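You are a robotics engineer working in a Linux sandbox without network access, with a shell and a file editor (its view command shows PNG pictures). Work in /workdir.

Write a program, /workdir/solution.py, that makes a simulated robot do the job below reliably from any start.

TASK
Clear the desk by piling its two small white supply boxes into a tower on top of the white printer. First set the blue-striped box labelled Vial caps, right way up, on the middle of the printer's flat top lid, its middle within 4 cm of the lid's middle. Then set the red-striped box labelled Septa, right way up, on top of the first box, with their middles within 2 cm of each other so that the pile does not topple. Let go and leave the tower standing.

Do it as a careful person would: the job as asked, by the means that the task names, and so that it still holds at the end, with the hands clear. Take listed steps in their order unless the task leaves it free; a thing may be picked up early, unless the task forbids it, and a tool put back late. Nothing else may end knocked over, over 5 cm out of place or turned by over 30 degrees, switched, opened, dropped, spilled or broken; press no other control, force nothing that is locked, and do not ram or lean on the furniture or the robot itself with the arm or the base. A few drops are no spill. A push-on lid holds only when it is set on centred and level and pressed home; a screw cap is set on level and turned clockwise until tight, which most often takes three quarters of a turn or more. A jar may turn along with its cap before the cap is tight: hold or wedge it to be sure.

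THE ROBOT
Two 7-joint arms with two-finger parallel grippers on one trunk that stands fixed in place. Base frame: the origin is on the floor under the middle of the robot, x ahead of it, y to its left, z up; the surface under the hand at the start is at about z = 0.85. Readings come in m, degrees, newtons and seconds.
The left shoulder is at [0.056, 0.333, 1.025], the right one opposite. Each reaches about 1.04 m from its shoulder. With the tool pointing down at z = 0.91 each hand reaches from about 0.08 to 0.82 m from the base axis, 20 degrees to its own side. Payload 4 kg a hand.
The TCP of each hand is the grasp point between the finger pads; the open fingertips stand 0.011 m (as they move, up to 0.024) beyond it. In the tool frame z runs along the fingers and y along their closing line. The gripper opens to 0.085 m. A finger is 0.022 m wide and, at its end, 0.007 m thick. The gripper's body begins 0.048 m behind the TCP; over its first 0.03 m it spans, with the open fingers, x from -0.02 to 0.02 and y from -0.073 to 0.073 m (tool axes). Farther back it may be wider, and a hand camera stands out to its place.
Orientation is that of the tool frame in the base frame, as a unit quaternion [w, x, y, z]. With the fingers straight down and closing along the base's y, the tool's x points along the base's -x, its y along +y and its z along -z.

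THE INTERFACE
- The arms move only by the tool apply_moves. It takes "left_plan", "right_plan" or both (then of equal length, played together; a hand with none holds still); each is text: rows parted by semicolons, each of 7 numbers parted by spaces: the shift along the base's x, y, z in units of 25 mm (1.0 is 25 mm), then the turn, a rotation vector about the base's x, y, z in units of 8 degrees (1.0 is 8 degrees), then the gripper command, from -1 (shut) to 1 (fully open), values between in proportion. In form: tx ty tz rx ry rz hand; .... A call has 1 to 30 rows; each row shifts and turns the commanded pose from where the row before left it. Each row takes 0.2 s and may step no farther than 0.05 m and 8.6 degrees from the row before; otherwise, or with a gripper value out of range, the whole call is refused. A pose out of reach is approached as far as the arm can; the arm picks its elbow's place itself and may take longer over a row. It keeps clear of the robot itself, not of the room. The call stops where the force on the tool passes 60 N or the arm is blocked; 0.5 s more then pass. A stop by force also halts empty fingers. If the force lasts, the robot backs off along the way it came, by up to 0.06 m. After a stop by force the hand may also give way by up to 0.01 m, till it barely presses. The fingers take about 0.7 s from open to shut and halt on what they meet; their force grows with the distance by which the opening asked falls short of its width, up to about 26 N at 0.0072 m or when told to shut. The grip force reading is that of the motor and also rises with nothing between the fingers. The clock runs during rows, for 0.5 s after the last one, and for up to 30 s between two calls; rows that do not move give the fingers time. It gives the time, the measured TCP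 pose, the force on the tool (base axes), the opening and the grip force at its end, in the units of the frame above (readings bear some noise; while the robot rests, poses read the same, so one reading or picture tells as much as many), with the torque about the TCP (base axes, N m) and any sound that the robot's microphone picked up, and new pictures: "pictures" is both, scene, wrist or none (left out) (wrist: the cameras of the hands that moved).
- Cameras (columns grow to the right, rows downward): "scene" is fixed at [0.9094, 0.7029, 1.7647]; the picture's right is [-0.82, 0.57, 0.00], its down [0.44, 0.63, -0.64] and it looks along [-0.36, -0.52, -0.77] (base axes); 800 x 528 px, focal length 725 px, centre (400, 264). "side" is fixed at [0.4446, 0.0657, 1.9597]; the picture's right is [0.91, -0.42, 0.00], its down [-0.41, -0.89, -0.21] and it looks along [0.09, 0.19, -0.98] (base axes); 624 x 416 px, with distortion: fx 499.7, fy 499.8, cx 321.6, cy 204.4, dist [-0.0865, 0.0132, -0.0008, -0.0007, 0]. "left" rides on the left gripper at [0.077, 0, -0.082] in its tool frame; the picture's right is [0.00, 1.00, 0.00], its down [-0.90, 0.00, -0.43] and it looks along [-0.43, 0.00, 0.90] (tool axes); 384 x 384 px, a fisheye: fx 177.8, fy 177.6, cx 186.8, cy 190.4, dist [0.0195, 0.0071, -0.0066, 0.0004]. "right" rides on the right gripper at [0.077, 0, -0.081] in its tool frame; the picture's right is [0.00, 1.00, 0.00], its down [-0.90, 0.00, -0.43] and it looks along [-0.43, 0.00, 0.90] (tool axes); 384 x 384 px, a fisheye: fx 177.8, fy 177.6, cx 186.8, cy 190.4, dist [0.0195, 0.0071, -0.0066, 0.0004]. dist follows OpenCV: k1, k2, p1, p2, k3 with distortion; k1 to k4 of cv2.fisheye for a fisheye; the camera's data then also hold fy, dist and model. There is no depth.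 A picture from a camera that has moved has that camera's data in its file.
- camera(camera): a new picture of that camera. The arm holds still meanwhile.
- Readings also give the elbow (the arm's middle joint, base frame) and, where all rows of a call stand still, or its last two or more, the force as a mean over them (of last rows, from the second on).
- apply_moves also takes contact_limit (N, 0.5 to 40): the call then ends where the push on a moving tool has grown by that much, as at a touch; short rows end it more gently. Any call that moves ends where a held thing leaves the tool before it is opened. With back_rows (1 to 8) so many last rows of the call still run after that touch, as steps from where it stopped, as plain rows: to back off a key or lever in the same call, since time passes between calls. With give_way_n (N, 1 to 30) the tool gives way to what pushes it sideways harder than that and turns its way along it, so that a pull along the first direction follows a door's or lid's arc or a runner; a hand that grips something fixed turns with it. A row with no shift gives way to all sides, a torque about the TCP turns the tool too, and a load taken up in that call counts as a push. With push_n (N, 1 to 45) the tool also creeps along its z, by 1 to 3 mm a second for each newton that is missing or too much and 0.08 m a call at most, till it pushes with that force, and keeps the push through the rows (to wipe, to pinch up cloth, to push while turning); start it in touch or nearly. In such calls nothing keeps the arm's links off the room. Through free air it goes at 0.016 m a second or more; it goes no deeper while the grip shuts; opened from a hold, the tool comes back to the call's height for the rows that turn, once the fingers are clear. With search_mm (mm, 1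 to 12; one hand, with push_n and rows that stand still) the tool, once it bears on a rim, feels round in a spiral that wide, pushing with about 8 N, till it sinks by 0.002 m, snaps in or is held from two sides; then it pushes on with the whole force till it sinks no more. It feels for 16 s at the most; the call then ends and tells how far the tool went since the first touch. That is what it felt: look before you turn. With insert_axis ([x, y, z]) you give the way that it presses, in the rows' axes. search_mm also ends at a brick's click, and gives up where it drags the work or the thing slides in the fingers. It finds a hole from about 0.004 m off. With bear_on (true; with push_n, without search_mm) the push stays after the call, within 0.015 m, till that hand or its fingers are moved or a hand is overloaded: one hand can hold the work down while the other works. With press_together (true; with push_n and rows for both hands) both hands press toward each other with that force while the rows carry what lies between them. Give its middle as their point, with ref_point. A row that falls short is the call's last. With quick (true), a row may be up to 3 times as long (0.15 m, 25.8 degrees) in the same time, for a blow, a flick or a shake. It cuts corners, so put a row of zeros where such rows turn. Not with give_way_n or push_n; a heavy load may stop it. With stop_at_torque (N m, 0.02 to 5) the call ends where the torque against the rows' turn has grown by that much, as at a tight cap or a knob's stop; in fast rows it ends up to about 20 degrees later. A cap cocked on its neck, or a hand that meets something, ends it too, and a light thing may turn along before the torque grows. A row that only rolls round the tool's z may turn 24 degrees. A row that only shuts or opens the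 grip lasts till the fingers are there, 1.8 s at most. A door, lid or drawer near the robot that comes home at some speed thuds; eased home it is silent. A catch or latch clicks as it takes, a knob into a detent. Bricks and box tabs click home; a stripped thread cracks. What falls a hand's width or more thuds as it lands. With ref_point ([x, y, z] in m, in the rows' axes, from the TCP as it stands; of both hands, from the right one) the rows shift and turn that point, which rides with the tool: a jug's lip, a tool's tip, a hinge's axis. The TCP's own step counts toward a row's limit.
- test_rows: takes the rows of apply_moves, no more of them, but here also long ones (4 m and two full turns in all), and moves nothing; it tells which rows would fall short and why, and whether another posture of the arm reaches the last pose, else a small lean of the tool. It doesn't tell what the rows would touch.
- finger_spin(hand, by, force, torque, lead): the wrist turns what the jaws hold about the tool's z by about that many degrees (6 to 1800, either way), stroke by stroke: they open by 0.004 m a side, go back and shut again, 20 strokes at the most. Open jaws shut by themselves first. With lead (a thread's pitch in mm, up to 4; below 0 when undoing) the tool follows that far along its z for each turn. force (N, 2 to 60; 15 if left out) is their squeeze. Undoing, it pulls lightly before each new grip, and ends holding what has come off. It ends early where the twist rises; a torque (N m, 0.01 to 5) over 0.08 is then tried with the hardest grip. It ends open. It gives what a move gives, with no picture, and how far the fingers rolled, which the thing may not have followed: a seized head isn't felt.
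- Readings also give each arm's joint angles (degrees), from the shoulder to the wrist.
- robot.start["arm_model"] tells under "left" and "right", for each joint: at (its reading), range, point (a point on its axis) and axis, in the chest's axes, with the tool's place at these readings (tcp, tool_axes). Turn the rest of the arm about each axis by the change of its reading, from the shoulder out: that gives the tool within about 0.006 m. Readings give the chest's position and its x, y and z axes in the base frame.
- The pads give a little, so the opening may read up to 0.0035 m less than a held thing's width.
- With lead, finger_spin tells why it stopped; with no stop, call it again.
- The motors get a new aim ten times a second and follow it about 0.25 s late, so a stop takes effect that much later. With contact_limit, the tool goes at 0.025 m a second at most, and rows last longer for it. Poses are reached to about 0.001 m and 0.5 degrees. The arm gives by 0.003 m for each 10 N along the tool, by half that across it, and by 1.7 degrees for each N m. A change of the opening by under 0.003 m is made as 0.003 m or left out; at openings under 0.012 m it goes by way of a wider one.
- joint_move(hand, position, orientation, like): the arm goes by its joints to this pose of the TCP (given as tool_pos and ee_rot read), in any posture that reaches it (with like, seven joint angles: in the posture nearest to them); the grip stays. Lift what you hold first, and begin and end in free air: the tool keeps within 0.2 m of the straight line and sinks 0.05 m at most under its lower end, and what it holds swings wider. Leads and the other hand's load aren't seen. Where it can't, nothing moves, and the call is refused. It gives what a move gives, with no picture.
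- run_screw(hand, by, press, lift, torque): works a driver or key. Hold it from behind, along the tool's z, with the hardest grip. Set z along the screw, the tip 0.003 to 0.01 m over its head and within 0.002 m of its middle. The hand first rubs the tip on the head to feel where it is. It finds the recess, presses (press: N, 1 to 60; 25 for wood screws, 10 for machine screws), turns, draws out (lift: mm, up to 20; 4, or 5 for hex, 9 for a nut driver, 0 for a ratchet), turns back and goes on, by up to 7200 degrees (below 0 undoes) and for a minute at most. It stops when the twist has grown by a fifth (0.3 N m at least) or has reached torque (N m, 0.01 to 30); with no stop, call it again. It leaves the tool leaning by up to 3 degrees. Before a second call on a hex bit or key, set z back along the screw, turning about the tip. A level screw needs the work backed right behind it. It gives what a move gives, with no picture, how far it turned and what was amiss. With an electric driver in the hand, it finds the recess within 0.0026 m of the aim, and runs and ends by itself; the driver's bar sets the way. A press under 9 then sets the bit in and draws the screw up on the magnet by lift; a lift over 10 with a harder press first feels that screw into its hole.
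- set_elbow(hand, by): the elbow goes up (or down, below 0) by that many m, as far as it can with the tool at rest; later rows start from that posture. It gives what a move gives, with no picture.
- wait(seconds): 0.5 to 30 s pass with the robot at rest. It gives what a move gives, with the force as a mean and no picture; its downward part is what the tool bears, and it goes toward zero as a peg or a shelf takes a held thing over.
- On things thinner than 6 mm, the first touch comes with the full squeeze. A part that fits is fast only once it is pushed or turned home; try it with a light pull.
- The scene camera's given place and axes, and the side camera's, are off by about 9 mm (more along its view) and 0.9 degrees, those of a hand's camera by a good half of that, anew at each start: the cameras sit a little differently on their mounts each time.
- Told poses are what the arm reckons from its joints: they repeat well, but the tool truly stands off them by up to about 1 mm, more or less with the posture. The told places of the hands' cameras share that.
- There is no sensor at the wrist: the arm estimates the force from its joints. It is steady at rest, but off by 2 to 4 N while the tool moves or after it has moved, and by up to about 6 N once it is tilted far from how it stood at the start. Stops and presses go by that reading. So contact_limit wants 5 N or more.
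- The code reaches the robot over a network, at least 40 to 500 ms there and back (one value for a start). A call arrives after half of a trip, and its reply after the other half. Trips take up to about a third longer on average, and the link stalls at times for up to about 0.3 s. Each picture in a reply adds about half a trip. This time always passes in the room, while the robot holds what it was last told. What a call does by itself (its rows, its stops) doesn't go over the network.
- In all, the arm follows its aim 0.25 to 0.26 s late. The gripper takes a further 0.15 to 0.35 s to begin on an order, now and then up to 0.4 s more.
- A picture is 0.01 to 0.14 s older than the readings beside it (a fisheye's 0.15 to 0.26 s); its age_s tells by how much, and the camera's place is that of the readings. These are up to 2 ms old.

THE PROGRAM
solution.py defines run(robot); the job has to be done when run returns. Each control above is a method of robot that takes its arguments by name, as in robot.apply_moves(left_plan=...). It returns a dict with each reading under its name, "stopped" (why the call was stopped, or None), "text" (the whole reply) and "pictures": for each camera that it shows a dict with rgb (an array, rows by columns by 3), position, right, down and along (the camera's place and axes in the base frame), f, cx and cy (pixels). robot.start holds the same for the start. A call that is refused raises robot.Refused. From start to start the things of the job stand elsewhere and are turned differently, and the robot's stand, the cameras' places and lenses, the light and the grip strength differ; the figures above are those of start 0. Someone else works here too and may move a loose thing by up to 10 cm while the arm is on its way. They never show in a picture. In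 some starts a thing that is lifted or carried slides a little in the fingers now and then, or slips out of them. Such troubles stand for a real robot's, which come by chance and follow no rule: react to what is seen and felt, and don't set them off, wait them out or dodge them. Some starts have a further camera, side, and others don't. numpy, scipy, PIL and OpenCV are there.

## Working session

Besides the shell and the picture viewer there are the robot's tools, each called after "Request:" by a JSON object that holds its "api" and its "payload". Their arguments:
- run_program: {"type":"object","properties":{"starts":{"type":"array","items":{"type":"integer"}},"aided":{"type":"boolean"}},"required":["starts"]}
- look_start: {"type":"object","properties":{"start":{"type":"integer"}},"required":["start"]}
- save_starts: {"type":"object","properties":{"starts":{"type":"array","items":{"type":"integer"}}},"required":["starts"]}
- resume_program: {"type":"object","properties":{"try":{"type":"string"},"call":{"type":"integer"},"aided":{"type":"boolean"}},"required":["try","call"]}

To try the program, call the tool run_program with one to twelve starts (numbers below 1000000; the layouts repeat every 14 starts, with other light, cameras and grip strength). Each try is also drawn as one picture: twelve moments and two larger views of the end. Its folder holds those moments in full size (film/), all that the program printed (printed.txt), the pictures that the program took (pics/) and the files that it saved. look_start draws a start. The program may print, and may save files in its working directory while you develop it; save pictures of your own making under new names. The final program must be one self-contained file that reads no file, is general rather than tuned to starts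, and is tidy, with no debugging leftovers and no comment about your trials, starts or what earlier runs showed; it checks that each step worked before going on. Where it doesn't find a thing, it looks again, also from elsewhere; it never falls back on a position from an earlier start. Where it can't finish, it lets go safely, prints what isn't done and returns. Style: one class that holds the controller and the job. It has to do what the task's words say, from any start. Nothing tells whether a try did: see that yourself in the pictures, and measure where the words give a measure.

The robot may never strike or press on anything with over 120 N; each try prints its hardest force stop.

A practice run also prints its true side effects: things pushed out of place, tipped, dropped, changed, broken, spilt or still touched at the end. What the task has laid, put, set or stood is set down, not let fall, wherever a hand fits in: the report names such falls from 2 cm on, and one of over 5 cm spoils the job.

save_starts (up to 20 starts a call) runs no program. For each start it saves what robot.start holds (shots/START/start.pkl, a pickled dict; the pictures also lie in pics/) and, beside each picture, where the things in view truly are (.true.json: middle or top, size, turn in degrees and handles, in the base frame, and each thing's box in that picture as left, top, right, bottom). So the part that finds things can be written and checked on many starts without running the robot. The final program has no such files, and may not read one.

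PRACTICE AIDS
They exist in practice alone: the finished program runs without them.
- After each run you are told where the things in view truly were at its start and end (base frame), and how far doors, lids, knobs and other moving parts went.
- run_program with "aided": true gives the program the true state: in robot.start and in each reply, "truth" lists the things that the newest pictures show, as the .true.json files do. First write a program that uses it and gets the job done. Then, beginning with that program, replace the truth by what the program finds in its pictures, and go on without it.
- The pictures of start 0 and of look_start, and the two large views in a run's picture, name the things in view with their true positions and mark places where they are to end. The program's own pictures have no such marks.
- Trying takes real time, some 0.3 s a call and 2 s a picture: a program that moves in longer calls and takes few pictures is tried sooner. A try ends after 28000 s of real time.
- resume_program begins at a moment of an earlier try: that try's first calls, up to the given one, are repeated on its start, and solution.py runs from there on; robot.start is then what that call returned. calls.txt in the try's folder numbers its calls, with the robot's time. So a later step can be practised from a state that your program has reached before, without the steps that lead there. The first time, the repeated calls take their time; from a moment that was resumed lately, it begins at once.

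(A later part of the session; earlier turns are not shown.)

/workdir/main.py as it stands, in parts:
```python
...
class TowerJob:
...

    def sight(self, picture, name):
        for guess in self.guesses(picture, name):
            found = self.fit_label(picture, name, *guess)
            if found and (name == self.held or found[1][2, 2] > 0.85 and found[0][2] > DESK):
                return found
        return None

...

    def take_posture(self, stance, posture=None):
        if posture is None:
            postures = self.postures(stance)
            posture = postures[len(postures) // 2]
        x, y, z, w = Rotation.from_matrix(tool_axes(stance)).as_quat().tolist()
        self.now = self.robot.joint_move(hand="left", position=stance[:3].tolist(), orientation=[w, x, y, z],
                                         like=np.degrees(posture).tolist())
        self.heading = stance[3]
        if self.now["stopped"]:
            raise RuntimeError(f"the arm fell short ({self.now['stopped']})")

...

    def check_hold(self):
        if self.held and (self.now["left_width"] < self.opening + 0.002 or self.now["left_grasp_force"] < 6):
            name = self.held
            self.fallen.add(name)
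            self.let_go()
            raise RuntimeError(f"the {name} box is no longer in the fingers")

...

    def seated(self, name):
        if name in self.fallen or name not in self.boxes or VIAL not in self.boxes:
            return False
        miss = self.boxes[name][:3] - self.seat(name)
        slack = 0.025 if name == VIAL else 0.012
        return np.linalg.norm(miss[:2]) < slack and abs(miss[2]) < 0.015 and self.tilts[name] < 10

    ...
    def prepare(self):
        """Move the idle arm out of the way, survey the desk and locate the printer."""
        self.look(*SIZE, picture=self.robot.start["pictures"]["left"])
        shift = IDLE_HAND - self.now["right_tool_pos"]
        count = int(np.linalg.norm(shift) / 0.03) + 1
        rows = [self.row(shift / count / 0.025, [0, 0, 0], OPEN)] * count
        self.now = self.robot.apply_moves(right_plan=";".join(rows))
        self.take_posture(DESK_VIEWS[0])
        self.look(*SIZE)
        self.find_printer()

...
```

View /workdir/view/s6016.png

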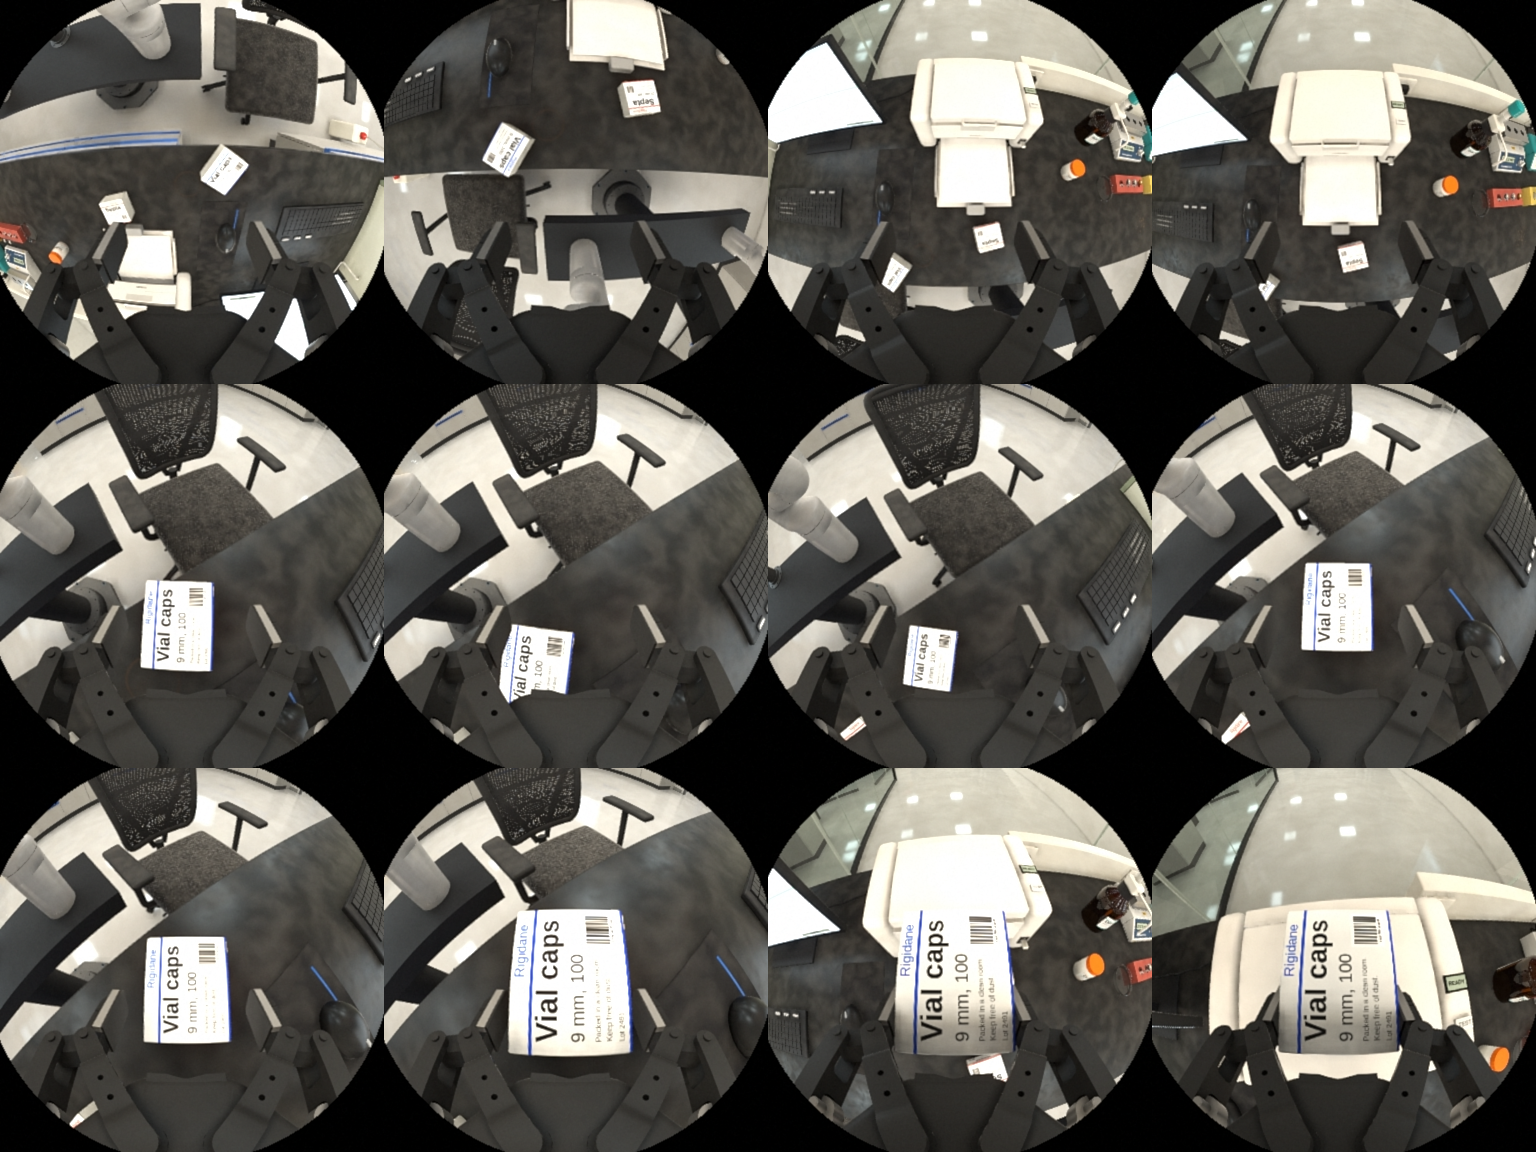

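```bash
cd /workdir && python - <<'EOF'
s = open('main.py').read()
s = s.replace('''        self.now = self.robot.apply_moves(right_plan=";".join(rows))
''', '''        self.now = self.robot.apply_moves(right_plan=";".join(rows))
        if self.now["stopped"]:
            raise RuntimeError(f"the idle arm did not get out of the way ({self.now['stopped']})")
''')
s = s.replace('''    def seated(self, name):
''', '''    def seated(self, name):
        """Whether the box was last seen standing level in its place, well within what the job allows."""
''')
s = s.replace('''    def check_hold(self):
''', '''    def check_hold(self):
        """Notice by the opening and the grip force that the box has slipped out."""
''')
s = s.replace('''    def take_posture(self, stance, posture=None):
''', '''    def take_posture(self, stance, posture=None):
        """Go to the stance by the joints, in the given posture or with the elbow midway."""
''')
s = s.replace('''    def sight(self, picture, name):
''', '''    def sight(self, picture, name):
        """The middle and axes of the box's top, if the picture shows it in the hand or right way up."""
''')
open('main.py','w').write(s)
EOF
cp main.py solution.py; awk 'length>120' solution.py; python -m pyflakes solution.py 2>&1 | head; grep -n -i "open(\|start [0-9]\|debug\|trial\|todo" solution.py; grep -n "#" solution.py
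```

```text
python3.13: No module named pyflakes
18:# The print on each box's top: text (none for a bar), left, top, right, bottom in mm, and darkness.
32:# The printer's frame lies on the desk under the middle of its lid, x toward its back.
34:# Bands along its outline, by height: x from, x to, |y| from, |y| to, white inside (1) or desk outside (-1).
41:# Room that the arm keeps out of (x from, x to, y from, y to, height): the printer, its paper tray,
42:# the tray's handle, and what stands on the desk to either side.
46:# Places on the desk before the tray where a box may be put down for a while.
49:# Balls (x, y, z, radius in the tool frame) that enclose the open hand, its camera and the wrist.
180:        self.tracks = []        # (name, box, sightings) for each place where a box was seen standing
184:        self.failed = []        # grasps that the fingers did not get to
185:        self.fallen = set()     # boxes that slipped out, and have to be set down anew wherever they landed
186:        self.held = self.hold = None    # the name of the box in the hand; its top and axes in the tool frame
189:    # Seeing
326:            # The fingers take a box that stands askew below its top, so its place counts from there.
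382:    # Planning
527:    # Moving
604:    # The job
618:            # A box that stays in its place, yet is twice not made out from close by, is hidden by the hand.
```

Request:
{"api": "run_program", "payload": {"starts": [30002,30003,30004,30005,30006,30007,30008,30009,30010,30011,30012,30013]}}

```text
start 30002: the program ran to its end; ended at 111 s after 52 calls; force stops 0; side effects: none; picture: runs/014_start30002/film.png
truly, at the start (base frame, m): vial cap box middle [0.337, 0.416, 0.875], turned 120.0 degrees; printer top top [0.855, 0.262, 1.028], turned -90.0 degrees; septa box middle [0.427, 0.237, 0.872], turned -176.0 degrees; computer mouse middle [0.575, 0.537, 0.872], turned -85.0 degrees; tablet jar cap middle [0.66, -0.07, 0.917], turned -85.0 degrees; mouse mat middle [0.595, 0.52, 0.851], turned -92.0 degrees
truly, at the end (base frame, m): vial cap box middle [0.848, 0.264, 1.053], turned -5.0 degrees; printer top top [0.855, 0.262, 1.028], turned -90.0 degrees; septa box middle [0.848, 0.266, 1.1], turned -95.0 degrees; printer test key middle [0.79, 0.119, 1.03], slid to -0.0 (shut 0.0, open 0.002); printer lid middle [0.84, 0.262, 1.014], turned to -0.0 degrees (shut 0.0, open 100.0); paper stack middle [0.71, 0.262, 0.861], turned -90.0 degrees; printer power switch middle [0.729, 0.119, 0.914], turned to 36.0 degrees (shut 0.0, open 36.0); headspace vial middle [0.62, -0.338, 0.892], turned -90.0 degrees; crimp vial cap middle [0.62, -0.434, 0.926], turned -90.0 degrees; counting dish middle [0.605, -0.25, 0.859], turned -90.0 degrees; headspace vial middle [0.62, -0.386, 0.892], turned -90.0 degrees; printer middle [0.748, 0.262, 0.939], turned -90.0 degrees; computer mouse middle [0.575, 0.537, 0.872], turned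 -85.0 degrees; mouse mat middle [0.595, 0.52, 0.851], turned -92.0 degrees; tablet jar cap middle [0.66, -0.07, 0.917], turned -85.0 degrees; crimp vial middle [0.62, -0.434, 0.89], turned -90.0 degrees
truly, parts that move: bottle-top dispenser piston slides from 0 (shut) to 20 (open) mm: -0 at the start, -0 to -0 on the way, -0 at the end; printer lid turns from 0 (shut) to 100 (open) degrees: -0 at the start, -0 to -0 on the way, -0 at the end; printer test key slides from 0 (shut) to 2 (open) mm: -0 at the start, -0 to -0 on the way, -0 at the end; printer power switch turns from 0 (shut) to 36 (open) degrees: 36 at the start, 36 to 36 on the way, 36 at the end; keyboard print key slides from 0 (shut) to 2 (open) mm: -0 at the start, -0 to -0 on the way, -0 at the end
Taking the Vial caps box to the printer.
Taking the Septa box to the printer.
The tower stands on the printer.

start 30003: the program ran to its end; ended at 154 s after 75 calls; force stops 0; side effects: none; picture: runs/014_start30003/film.png
truly, at the start (base frame, m): vial cap box middle [0.399, 0.543, 0.875], turned -176.0 degrees; printer top top [0.905, 0.312, 1.028], turned -90.0 degrees; septa box middle [0.424, 0.262, 0.872], turned -68.0 degrees; tablet jar cap middle [0.71, -0.02, 0.917], turned -85.0 degrees; tablet jar middle [0.71, -0.02, 0.886], turned -85.0 degrees; printer test key middle [0.84, 0.169, 1.03], slid to -0.0 (shut 0.0, open 0.002); bottle-top dispenser piston middle [0.87, -0.14, 1.143], slid to -0.0 (shut 0.0, open 0.02); counting dish middle [0.655, -0.2, 0.859], turned -90.0 degrees; printer power switch middle [0.779, 0.169, 0.914], turned to 36.0 degrees (shut 0.0, open 36.0)
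truly, at the end (base frame, m): vial cap box middle [0.9, 0.312, 1.053], turned -1.0 degrees; printer top top [0.905, 0.312, 1.028], turned -90.0 degrees; septa box middle [0.9, 0.312, 1.1], turned 178.0 degrees; printer test key middle [0.84, 0.169, 1.03], slid to -0.0 (shut 0.0, open 0.002); printer lid middle [0.89, 0.312, 1.014], turned to -0.0 degrees (shut 0.0, open 100.0); printer power switch middle [0.779, 0.169, 0.914], turned to 36.0 degrees (shut 0.0, open 36.0); paper stack middle [0.76, 0.312, 0.861], turned -90.0 degrees; toner cartridge middle [0.9, 0.312, 0.971], turned -90.0 degrees; printer middle [0.798, 0.312, 0.939], turned -90.0 degrees; crimp vial cap middle [0.67, -0.384, 0.926], turned -90.0 degrees; headspace vial middle [0.67, -0.288, 0.892], turned -90.0 degrees; headspace vial middle [0.67, -0.336, 0.892], turned -90.0 degrees; computer mouse middle [0.625, 0.587, 0.872], turned -85.0 degrees; mouse mat middle [0.645, 0.57, 0.851], turned -92.0 degrees; counting dish middle [0.655, -0.2, 0.859], turned -90.0 degrees; crimp vial middle [0.67, -0.384, 0.89], turned -90.0 degrees
truly, parts that move: printer test key slides from 0 (shut) to 2 (open) mm: -0 at the start, -0 to -0 on the way, -0 at the end; bottle-top dispenser piston slides from 0 (shut) to 20 (open) mm: -0 at the start, -0 to -0 on the way, -0 at the end; printer power switch turns from 0 (shut) to 36 (open) degrees: 36 at the start, 36 to 36 on the way, 36 at the end; printer lid turns from 0 (shut) to 100 (open) degrees: -0 at the start, -0 to -0 on the way, -0 at the end; keyboard print key slides from 0 (shut) to 2 (open) mm: -0 at the start, -0 to -0 on the way, -0 at the end; keyboard stop key slides from 0 (shut) to 2 (open) mm: -0 at the start, -0 to -0 on the way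, -0 at the end; keyboard run key slides from 0 (shut) to 2 (open) mm: -0 at the start, -0 to -0 on the way, -0 at the end
Taking the Vial caps box to a handier place on the desk.
Taking the Vial caps box to the printer.
Taking the Septa box to the printer.
The tower stands on the printer.

start 30004: the program ran to its end; ended at 105 s after 52 calls; force stops 0; side effects: none; picture: runs/014_start30004/film.png
truly, at the start (base frame, m): vial cap box middle [0.299, 0.588, 0.875], turned 58.0 degrees; printer top top [0.805, 0.362, 1.028], turned -90.0 degrees; septa box middle [0.326, 0.283, 0.872], turned 158.0 degrees; tablet jar cap middle [0.61, 0.03, 0.917], turned -85.0 degrees; bottle-top dispenser piston middle [0.77, -0.09, 1.143], slid to -0.0 (shut 0.0, open 0.02); tablet jar middle [0.61, 0.03, 0.886], turned -85.0 degrees; printer test key middle [0.74, 0.219, 1.03], slid to -0.0 (shut 0.0, open 0.002); counting dish middle [0.555, -0.15, 0.859], turned -90.0 degrees; printer power switch middle [0.679, 0.219, 0.914], turned to 36.0 degrees (shut 0.0, open 36.0); headspace vial middle [0.57, -0.238, 0.892], turned -90.0 degrees; bottle-top dispenser middle [0.736, -0.09, 0.975], turned -90.0 degrees; headspace vial middle [0.57, -0.286, 0.892], turned -90.0 degrees
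truly, at the end (base frame, m): vial cap box middle [0.8, 0.363, 1.053], turned -177.0 degrees; printer top top [0.805, 0.362, 1.028], turned -90.0 degrees; septa box middle [0.801, 0.364, 1.1], turned -87.0 degrees; printer test key middle [0.74, 0.219, 1.03], slid to -0.0 (shut 0.0, open 0.002); crimp vial cap middle [0.57, -0.334, 0.926], turned -90.0 degrees; printer lid middle [0.79, 0.362, 1.014], turned to -0.0 degrees (shut 0.0, open 100.0); headspace vial middle [0.57, -0.238, 0.892], turned -90.0 degrees; headspace vial middle [0.57, -0.286, 0.892], turned -90.0 degrees; printer power switch middle [0.679, 0.219, 0.914], turned to 36.0 degrees (shut 0.0, open 36.0); crimp vial middle [0.57, -0.334, 0.89], turned -90.0 degrees; paper stack middle [0.66, 0.362, 0.861], turned -90.0 degrees; headspace rack middle [0.57, -0.31, 0.867], turned -90.0 degrees; counting dish middle [0.555, -0.15, 0.859], turned -90.0 degrees; printer middle [0.698, 0.362, 0.939], turned -90.0 degrees; bottle-top dispenser piston middle [0.77, -0.09, 1.143], slid to -0.0 (shut 0.0, open 0.02); centrifuge tube middle [0.57, -0.506, 0.911], turned -90.0 degrees
truly, parts that move: bottle-top dispenser piston slides from 0 (shut) to 20 (open) mm: -0 at the start, -0 to -0 on the way, -0 at the end; printer test key slides from 0 (shut) to 2 (open) mm: -0 at the start, -0 to -0 on the way, -0 at the end; printer power switch turns from 0 (shut) to 36 (open) degrees: 36 at the start, 36 to 36 on the way, 36 at the end; printer lid turns from 0 (shut) to 100 (open) degrees: -0 at the start, -0 to -0 on the way, -0 at the end; keyboard print key slides from 0 (shut) to 2 (open) mm: -0 at the start, -0 to -0 on the way, -0 at the end; keyboard stop key slides from 0 (shut) to 2 (open) mm: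 -0 at the start, -0 to -0 on the way, -0 at the end; keyboard run key slides from 0 (shut) to 2 (open) mm: -0 at the start, -0 to -0 on the way, -0 at the end
Taking the Vial caps box to the printer.
Taking the Septa box to the printer.
The tower stands on the printer.

start 30005: the program ran to its end; ended at 119 s after 56 calls; force stops 0; side effects: none; picture: runs/014_start30005/film.png
truly, at the start (base frame, m): vial cap box middle [0.359, 0.431, 0.875], turned -177.0 degrees; printer top top [0.855, 0.262, 1.028], turned -90.0 degrees; septa box middle [0.434, 0.186, 0.872], turned -101.0 degrees; tablet jar cap middle [0.66, -0.07, 0.917], turned -85.0 degrees; printer test key middle [0.79, 0.119, 1.03], slid to -0.0 (shut 0.0, open 0.002); tablet jar middle [0.66, -0.07, 0.886], turned -85.0 degrees; printer power switch middle [0.729, 0.119, 0.914], turned to 36.0 degrees (shut 0.0, open 36.0); bottle-top dispenser piston middle [0.82, -0.19, 1.143], slid to -0.0 (shut 0.0, open 0.02)
truly, at the end (base frame, m): vial cap box middle [0.847, 0.264, 1.053], turned -5.0 degrees; printer top top [0.855, 0.262, 1.028], turned -90.0 degrees; septa box middle [0.849, 0.264, 1.1], turned -5.0 degrees; printer test key middle [0.79, 0.119, 1.03], slid to -0.0 (shut 0.0, open 0.002); printer lid middle [0.84, 0.262, 1.014], turned to -0.0 degrees (shut 0.0, open 100.0); paper stack middle [0.71, 0.262, 0.861], turned -90.0 degrees; printer power switch middle [0.729, 0.119, 0.914], turned to 36.0 degrees (shut 0.0, open 36.0); headspace vial middle [0.62, -0.338, 0.892], turned -90.0 degrees; crimp vial cap middle [0.62, -0.434, 0.926], turned -90.0 degrees; counting dish middle [0.605, -0.25, 0.859], turned -90.0 degrees; headspace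 vial middle [0.62, -0.386, 0.892], turned -90.0 degrees; printer middle [0.748, 0.262, 0.939], turned -90.0 degrees; computer mouse middle [0.575, 0.537, 0.872], turned -85.0 degrees; mouse mat middle [0.595, 0.52, 0.851], turned -92.0 degrees; tablet jar cap middle [0.66, -0.07, 0.917], turned -85.0 degrees; crimp vial middle [0.62, -0.434, 0.89], turned -90.0 degrees
truly, parts that move: printer test key slides from 0 (shut) to 2 (open) mm: -0 at the start, -0 to -0 on the way, -0 at the end; printer power switch turns from 0 (shut) to 36 (open) degrees: 36 at the start, 36 to 36 on the way, 36 at the end; bottle-top dispenser piston slides from 0 (shut) to 20 (open) mm: -0 at the start, -0 to -0 on the way, -0 at the end; printer lid turns from 0 (shut) to 100 (open) degrees: -0 at the start, -0 to -0 on the way, -0 at the end; keyboard print key slides from 0 (shut) to 2 (open) mm: -0 at the start, -0 to -0 on the way, -0 at the end; keyboard stop key slides from 0 (shut) to 2 (open) mm: -0 at the start, -0 to -0 on the way, -0 at the end
Taking the Vial caps box to the printer.
Taking the Septa box to the printer.
The tower stands on the printer.

start 30006: the program ran to its end; ended at 107 s after 52 calls; force stops 0; side effects: none; picture: runs/014_start30006/film.png
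truly, at the start (base frame, m): vial cap box middle [0.543, 0.391, 0.875], turned -101.0 degrees; printer top top [0.955, 0.262, 1.028], turned -90.0 degrees; septa box middle [0.491, 0.202, 0.872], turned -83.0 degrees; tablet jar cap middle [0.76, -0.07, 0.917], turned -85.0 degrees; tablet jar middle [0.76, -0.07, 0.886], turned -85.0 degrees
truly, at the end (base frame, m): vial cap box middle [0.952, 0.263, 1.053], turned 175.0 degrees; printer top top [0.955, 0.262, 1.028], turned -90.0 degrees; septa box middle [0.952, 0.263, 1.1], turned -5.0 degrees; printer test key middle [0.89, 0.119, 1.03], slid to -0.0 (shut 0.0, open 0.002); printer lid middle [0.94, 0.262, 1.014], turned to -0.0 degrees (shut 0.0, open 100.0); paper stack middle [0.81, 0.262, 0.861], turned -90.0 degrees; printer power switch middle [0.829, 0.119, 0.914], turned to 36.0 degrees (shut 0.0, open 36.0); printer middle [0.848, 0.262, 0.939], turned -90.0 degrees; computer mouse middle [0.675, 0.537, 0.872], turned -85.0 degrees; mouse mat middle [0.695, 0.52, 0.851], turned -92.0 degrees
truly, parts that move: printer test key slides from 0 (shut) to 2 (open) mm: -0 at the start, -0 to -0 on the way, -0 at the end; printer lid turns from 0 (shut) to 100 (open) degrees: -0 at the start, -0 to -0 on the way, -0 at the end; printer power switch turns from 0 (shut) to 36 (open) degrees: 36 at the start, 36 to 36 on the way, 36 at the end; keyboard print key slides from 0 (shut) to 2 (open) mm: -0 at the start, -0 to -0 on the way, -0 at the end
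Taking the Vial caps box to the printer.
Taking the Septa box to the printer.
The tower stands on the printer.

start 30007: the program ran to its end; ended at 164 s after 85 calls; force stops 0; side effects: none; picture: runs/014_start30007/film.png
truly, at the start (base frame, m): vial cap box middle [0.482, 0.344, 0.875], turned -145.0 degrees; printer top top [0.905, 0.262, 1.028], turned -90.0 degrees; septa box middle [0.427, 0.197, 0.872], turned -180.0 degrees; tablet jar cap middle [0.71, -0.07, 0.917], turned -85.0 degrees
truly, at the end (base frame, m): vial cap box middle [0.899, 0.261, 1.053], turned 175.0 degrees; printer top top [0.905, 0.262, 1.028], turned -90.0 degrees; septa box middle [0.898, 0.263, 1.1], turned -95.0 degrees; printer test key middle [0.84, 0.119, 1.03], slid to -0.0 (shut 0.0, open 0.002); printer lid middle [0.89, 0.262, 1.014], turned to -0.0 degrees (shut 0.0, open 100.0); paper stack middle [0.76, 0.262, 0.861], turned -90.0 degrees; printer power switch middle [0.779, 0.119, 0.914], turned to 36.0 degrees (shut 0.0, open 36.0); toner cartridge middle [0.9, 0.262, 0.971], turned -90.0 degrees; printer middle [0.798, 0.262, 0.939], turned -90.0 degrees; computer mouse middle [0.625, 0.537, 0.872], turned -85.0 degrees; headspace vial middle [0.67, -0.338, 0.892], turned -90.0 degrees; mouse mat middle [0.645, 0.52, 0.851], turned -92.0 degrees; crimp vial cap middle [0.67, -0.434, 0.926], turned -90.0 degrees; counting dish middle [0.655, -0.25, 0.859], turned -90.0 degrees; headspace vial middle [0.67, -0.386, 0.892], turned -90.0 degrees
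truly, parts that move: printer test key slides from 0 (shut) to 2 (open) mm: -0 at the start, -0 to -0 on the way, -0 at the end; printer lid turns from 0 (shut) to 100 (open) degrees: -0 at the start, -0 to -0 on the way, -0 at the end; printer power switch turns from 0 (shut) to 36 (open) degrees: 36 at the start, 36 to 36 on the way, 36 at the end; keyboard print key slides from 0 (shut) to 2 (open) mm: -0 at the start, -0 to -0 on the way, -0 at the end; instrument bench seventh medium drawer slides from 0 (shut) to 380 (open) mm: 0 at the start, 0 to 0 on the way, 0 at the end
Taking the Vial caps box to a handier place on the desk.
Taking the Vial caps box to the printer.
Taking the Septa box to the printer.
Setback: the Septa box is no longer in the fingers.
Taking the Septa box to the printer.
The tower stands on the printer.

start 30008: the program ran to its end; ended at 107 s after 54 calls; force stops 0; side effects: none; picture: runs/014_start30008/film.png
truly, at the start (base frame, m): vial cap box middle [0.482, 0.462, 0.875], turned 155.0 degrees; printer top top [0.955, 0.312, 1.028], turned -90.0 degrees; septa box middle [0.476, 0.277, 0.872], turned 14.0 degrees; tablet jar cap middle [0.76, -0.02, 0.917], turned -85.0 degrees; tablet jar middle [0.76, -0.02, 0.886], turned -85.0 degrees
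truly, at the end (base frame, m): vial cap box middle [0.947, 0.311, 1.053], turned 179.0 degrees; printer top top [0.955, 0.312, 1.028], turned -90.0 degrees; septa box middle [0.946, 0.311, 1.1], turned 89.0 degrees; printer test key middle [0.89, 0.169, 1.03], slid to -0.0 (shut 0.0, open 0.002); printer lid middle [0.94, 0.312, 1.014], turned to -0.0 degrees (shut 0.0, open 100.0); printer power switch middle [0.829, 0.169, 0.914], turned to 36.0 degrees (shut 0.0, open 36.0); paper stack middle [0.81, 0.312, 0.861], turned -90.0 degrees; printer middle [0.848, 0.312, 0.939], turned -90.0 degrees; computer mouse middle [0.675, 0.587, 0.872], turned -85.0 degrees; mouse mat middle [0.695, 0.57, 0.851], turned -92.0 degrees; crimp vial cap middle [0.72, -0.384, 0.926], turned -90.0 degrees; headspace vial middle [0.72, -0.288, 0.892], turned -90.0 degrees
truly, parts that move: printer test key slides from 0 (shut) to 2 (open) mm: -0 at the start, -0 to -0 on the way, -0 at the end; printer lid turns from 0 (shut) to 100 (open) degrees: -0 at the start, -0 to -0 on the way, -0 at the end; printer power switch turns from 0 (shut) to 36 (open) degrees: 36 at the start, 36 to 36 on the way, 36 at the end; keyboard print key slides from 0 (shut) to 2 (open) mm: -0 at the start, -0 to -0 on the way, -0 at the end; keyboard stop key slides from 0 (shut) to 2 (open) mm: -0 at the start, -0 to -0 on the way, -0 at the end
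Taking the Vial caps box to the printer.
Taking the Septa box to the printer.
The tower stands on the printer.

start 30009: the program ran to its end; ended at 163 s after 75 calls; force stops 0; side effects: none; picture: runs/014_start30009/film.png
truly, at the start (base frame, m): vial cap box middle [0.441, 0.461, 0.875], turned 171.0 degrees; printer top top [0.905, 0.262, 1.028], turned -90.0 degrees; septa box middle [0.386, 0.177, 0.872], turned -140.0 degrees; computer mouse middle [0.625, 0.537, 0.872], turned -85.0 degrees
truly, at the end (base frame, m): vial cap box middle [0.897, 0.261, 1.053], turned -5.0 degrees; printer top top [0.905, 0.262, 1.028], turned -90.0 degrees; septa box middle [0.897, 0.262, 1.1], turned -5.0 degrees; printer test key middle [0.84, 0.119, 1.03], slid to -0.0 (shut 0.0, open 0.002); printer lid middle [0.89, 0.262, 1.014], turned to -0.0 degrees (shut 0.0, open 100.0); paper stack middle [0.76, 0.262, 0.861], turned -90.0 degrees; printer power switch middle [0.779, 0.119, 0.914], turned to 36.0 degrees (shut 0.0, open 36.0); printer middle [0.798, 0.262, 0.939], turned -90.0 degrees; computer mouse middle [0.625, 0.537, 0.872], turned -85.0 degrees; headspace vial middle [0.67, -0.338, 0.892], turned -90.0 degrees; mouse mat middle [0.645, 0.52, 0.851], turned -92.0 degrees; crimp vial cap middle [0.67, -0.434, 0.926], turned -90.0 degrees; counting dish middle [0.655, -0.25, 0.859], turned -90.0 degrees; headspace vial middle [0.67, -0.386, 0.892], turned -90.0 degrees
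truly, parts that move: printer test key slides from 0 (shut) to 2 (open) mm: -0 at the start, -0 to -0 on the way, -0 at the end; printer lid turns from 0 (shut) to 100 (open) degrees: -0 at the start, -0 to -0 on the way, -0 at the end; printer power switch turns from 0 (shut) to 36 (open) degrees: 36 at the start, 36 to 36 on the way, 36 at the end; keyboard print key slides from 0 (shut) to 2 (open) mm: -0 at the start, -0 to -0 on the way, -0 at the end; keyboard stop key slides from 0 (shut) to 2 (open) mm: -0 at the start, -0 to -0 on the way, -0 at the end; instrument bench seventh top drawer slides from 0 (shut) to 380 (open) mm: 0 at the start, 0 to 0 on the way, 0 at the end; keyboard run key slides from 0 (shut) to 2 (open) mm: -0 at the start, -0 to -0 on the way, -0 at the end; instrument bench seventh medium drawer slides from 0 (shut) to 380 (open) mm: 0 at the start, 0 to 0 on the way, 0 at the end
Taking the Vial caps box to a handier place on the desk.
Taking the Vial caps box to the printer.
Taking the Septa box to the printer.
The tower stands on the printer.

start 30010: the program ran to its end; ended at 150 s after 73 calls; force stops 0; side effects: none; picture: runs/014_start30010/film.png
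truly, at the start (base frame, m): vial cap box middle [0.419, 0.397, 0.875], turned 28.0 degrees; printer top top [0.905, 0.262, 1.028], turned -90.0 degrees; septa box middle [0.491, 0.208, 0.872], turned 177.0 degrees
truly, at the end (base frame, m): vial cap box middle [0.895, 0.259, 1.053], turned -5.0 degrees; printer top top [0.905, 0.262, 1.028], turned -90.0 degrees; septa box middle [0.895, 0.26, 1.1], turned -95.0 degrees; printer test key middle [0.84, 0.119, 1.03], slid to -0.0 (shut 0.0, open 0.002); printer lid middle [0.89, 0.262, 1.014], turned to -0.0 degrees (shut 0.0, open 100.0); paper stack middle [0.76, 0.262, 0.861], turned -90.0 degrees; printer power switch middle [0.779, 0.119, 0.914], turned to 36.0 degrees (shut 0.0, open 36.0); printer middle [0.798, 0.262, 0.939], turned -90.0 degrees; computer mouse middle [0.625, 0.537, 0.872], turned -85.0 degrees; headspace vial middle [0.67, -0.338, 0.892], turned -90.0 degrees; mouse mat middle [0.645, 0.52, 0.851], turned -92.0 degrees; crimp vial cap middle [0.67, -0.434, 0.926], turned -90.0 degrees; counting dish middle [0.655, -0.25, 0.859], turned -90.0 degrees; headspace vial middle [0.67, -0.386, 0.892], turned -90.0 degrees
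truly, parts that move: printer test key slides from 0 (shut) to 2 (open) mm: -0 at the start, -0 to -0 on the way, -0 at the end; printer lid turns from 0 (shut) to 100 (open) degrees: -0 at the start, -0 to -0 on the way, -0 at the end; printer power switch turns from 0 (shut) to 36 (open) degrees: 36 at the start, 36 to 36 on the way, 36 at the end; keyboard print key slides from 0 (shut) to 2 (open) mm: -0 at the start, -0 to -0 on the way, -0 at the end; instrument bench seventh medium drawer slides from 0 (shut) to 380 (open) mm: 0 at the start, 0 to 0 on the way, 0 at the end
Taking the Vial caps box to a handier place on the desk.
Taking the Vial caps box to the printer.
Taking the Septa box to the printer.
The tower stands on the printer.

start 30011: the program ran to its end; ended at 109 s after 52 calls; force stops 0; side effects: none; picture: runs/014_start30011/film.png
truly, at the start (base frame, m): vial cap box middle [0.44, 0.367, 0.875], turned -85.0 degrees; printer top top [0.905, 0.262, 1.028], turned -90.0 degrees; septa box middle [0.443, 0.245, 0.872], turned 82.0 degrees; tablet jar cap middle [0.71, -0.07, 0.917], turned -85.0 degrees
truly, at the end (base frame, m): vial cap box middle [0.899, 0.264, 1.053], turned 175.0 degrees; printer top top [0.905, 0.262, 1.028], turned -90.0 degrees; septa box middle [0.899, 0.263, 1.1], turned 175.0 degrees; printer test key middle [0.84, 0.119, 1.03], slid to -0.0 (shut 0.0, open 0.002); printer lid middle [0.89, 0.262, 1.014], turned to -0.0 degrees (shut 0.0, open 100.0); paper stack middle [0.76, 0.262, 0.861], turned -90.0 degrees; printer power switch middle [0.779, 0.119, 0.914], turned to 36.0 degrees (shut 0.0, open 36.0); printer middle [0.798, 0.262, 0.939], turned -90.0 degrees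; computer mouse middle [0.625, 0.537, 0.872], turned -85.0 degrees; mouse mat middle [0.645, 0.52, 0.851], turned -92.0 degrees; headspace vial middle [0.67, -0.338, 0.892], turned -90.0 degrees; crimp vial cap middle [0.67, -0.434, 0.926], turned -90.0 degrees; counting dish middle [0.655, -0.25, 0.859], turned -90.0 degrees; headspace vial middle [0.67, -0.386, 0.892], turned -90.0 degrees
truly, parts that move: printer test key slides from 0 (shut) to 2 (open) mm: -0 at the start, -0 to -0 on the way, -0 at the end; printer lid turns from 0 (shut) to 100 (open) degrees: -0 at the start, -0 to -0 on the way, -0 at the end; printer power switch turns from 0 (shut) to 36 (open) degrees: 36 at the start, 36 to 36 on the way, 36 at the end; keyboard print key slides from 0 (shut) to 2 (open) mm: -0 at the start, -0 to -0 on the way, -0 at the end; instrument bench seventh medium drawer slides from 0 (shut) to 380 (open) mm: 0 at the start, 0 to 0 on the way, 0 at the end
Taking the Vial caps box to the printer.
Taking the Septa box to the printer.
The tower stands on the printer.

start 30012: the program ran to its end; ended at 102 s after 54 calls; force stops 0; side effects: none; picture: runs/014_start30012/film.png
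truly, at the start (base frame, m): vial cap box middle [0.4, 0.506, 0.875], turned 146.0 degrees; printer top top [0.905, 0.262, 1.028], turned -90.0 degrees; septa box middle [0.511, 0.227, 0.872], turned 103.0 degrees; tablet jar cap middle [0.71, -0.07, 0.917], turned -85.0 degrees
truly, at the end (base frame, m): vial cap box middle [0.899, 0.264, 1.053], turned -5.0 degrees; printer top top [0.905, 0.262, 1.028], turned -90.0 degrees; septa box middle [0.9, 0.263, 1.1], turned 175.0 degrees; printer test key middle [0.84, 0.119, 1.03], slid to -0.0 (shut 0.0, open 0.002); printer lid middle [0.89, 0.262, 1.014], turned to -0.0 degrees (shut 0.0, open 100.0); paper stack middle [0.76, 0.262, 0.861], turned -90.0 degrees; printer power switch middle [0.779, 0.119, 0.914], turned to 36.0 degrees (shut 0.0, open 36.0); printer middle [0.798, 0.262, 0.939], turned -90.0 degrees; computer mouse middle [0.625, 0.537, 0.872], turned -85.0 degrees; mouse mat middle [0.645, 0.52, 0.851], turned -92.0 degrees; headspace vial middle [0.67, -0.338, 0.892], turned -90.0 degrees; crimp vial cap middle [0.67, -0.434, 0.926], turned -90.0 degrees; counting dish middle [0.655, -0.25, 0.859], turned -90.0 degrees; headspace vial middle [0.67, -0.386, 0.892], turned -90.0 degrees
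truly, parts that move: printer test key slides from 0 (shut) to 2 (open) mm: -0 at the start, -0 to -0 on the way, -0 at the end; printer lid turns from 0 (shut) to 100 (open) degrees: -0 at the start, -0 to -0 on the way, -0 at the end; printer power switch turns from 0 (shut) to 36 (open) degrees: 36 at the start, 36 to 36 on the way, 36 at the end; keyboard print key slides from 0 (shut) to 2 (open) mm: -0 at the start, -0 to -0 on the way, -0 at the end; keyboard stop key slides from 0 (shut) to 2 (open) mm: -0 at the start, -0 to -0 on the way, -0 at the end; keyboard run key slides from 0 (shut) to 2 (open) mm: -0 at the start, -0 to -0 on the way, -0 at the end; instrument bench seventh top drawer slides from 0 (shut) to 380 (open) mm: 0 at the start, 0 to 0 on the way, 0 at the end; instrument bench seventh medium drawer slides from 0 (shut) to 380 (open) mm: 0 at the start, 0 to 0 on the way, 0 at the end
Taking the Vial caps box to the printer.
Taking the Septa box to the printer.
The tower stands on the printer.

start 30013: the program ran to its end; ended at 114 s after 57 calls; force stops 0; side effects: none; picture: runs/014_start30013/film.png
truly, at the start (base frame, m): vial cap box middle [0.425, 0.331, 0.875], turned -83.0 degrees; printer top top [0.855, 0.262, 1.028], turned -90.0 degrees; septa box middle [0.434, 0.215, 0.872], turned 139.0 degrees; tablet jar cap middle [0.66, -0.07, 0.917], turned -85.0 degrees; tablet jar middle [0.66, -0.07, 0.886], turned -85.0 degrees
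truly, at the end (base frame, m): vial cap box middle [0.848, 0.261, 1.053], turned 175.0 degrees; printer top top [0.855, 0.262, 1.028], turned -90.0 degrees; septa box middle [0.849, 0.261, 1.1], turned -95.0 degrees; printer test key middle [0.79, 0.119, 1.03], slid to -0.0 (shut 0.0, open 0.002); printer lid middle [0.84, 0.262, 1.014], turned to -0.0 degrees (shut 0.0, open 100.0); paper stack middle [0.71, 0.262, 0.861], turned -90.0 degrees; printer power switch middle [0.729, 0.119, 0.914], turned to 36.0 degrees (shut 0.0, open 36.0); toner cartridge middle [0.85, 0.262, 0.971], turned -90.0 degrees; headspace vial middle [0.62, -0.338, 0.892], turned -90.0 degrees; crimp vial cap middle [0.62, -0.434, 0.926], turned -90.0 degrees; counting dish middle [0.605, -0.25, 0.859], turned -90.0 degrees; headspace vial middle [0.62, -0.386, 0.892], turned -90.0 degrees; printer middle [0.748, 0.262, 0.939], turned -90.0 degrees; computer mouse middle [0.575, 0.537, 0.872], turned -85.0 degrees; mouse mat middle [0.595, 0.52, 0.851], turned -92.0 degrees; tablet jar cap middle [0.66, -0.07, 0.917], turned -85.0 degrees
truly, parts that move: bottle-top dispenser piston slides from 0 (shut) to 20 (open) mm: -0 at the start, -0 to -0 on the way, -0 at the end; printer lid turns from 0 (shut) to 100 (open) degrees: -0 at the start, -0 to -0 on the way, -0 at the end; printer test key slides from 0 (shut) to 2 (open) mm: -0 at the start, -0 to -0 on the way, -0 at the end; printer power switch turns from 0 (shut) to 36 (open) degrees: 36 at the start, 36 to 36 on the way, 36 at the end; keyboard print key slides from 0 (shut) to 2 (open) mm: -0 at the start, -0 to -0 on the way, -0 at the end
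Taking the Vial caps box to the printer.
Taking the Septa box to the printer.
The tower stands on the printer.
```

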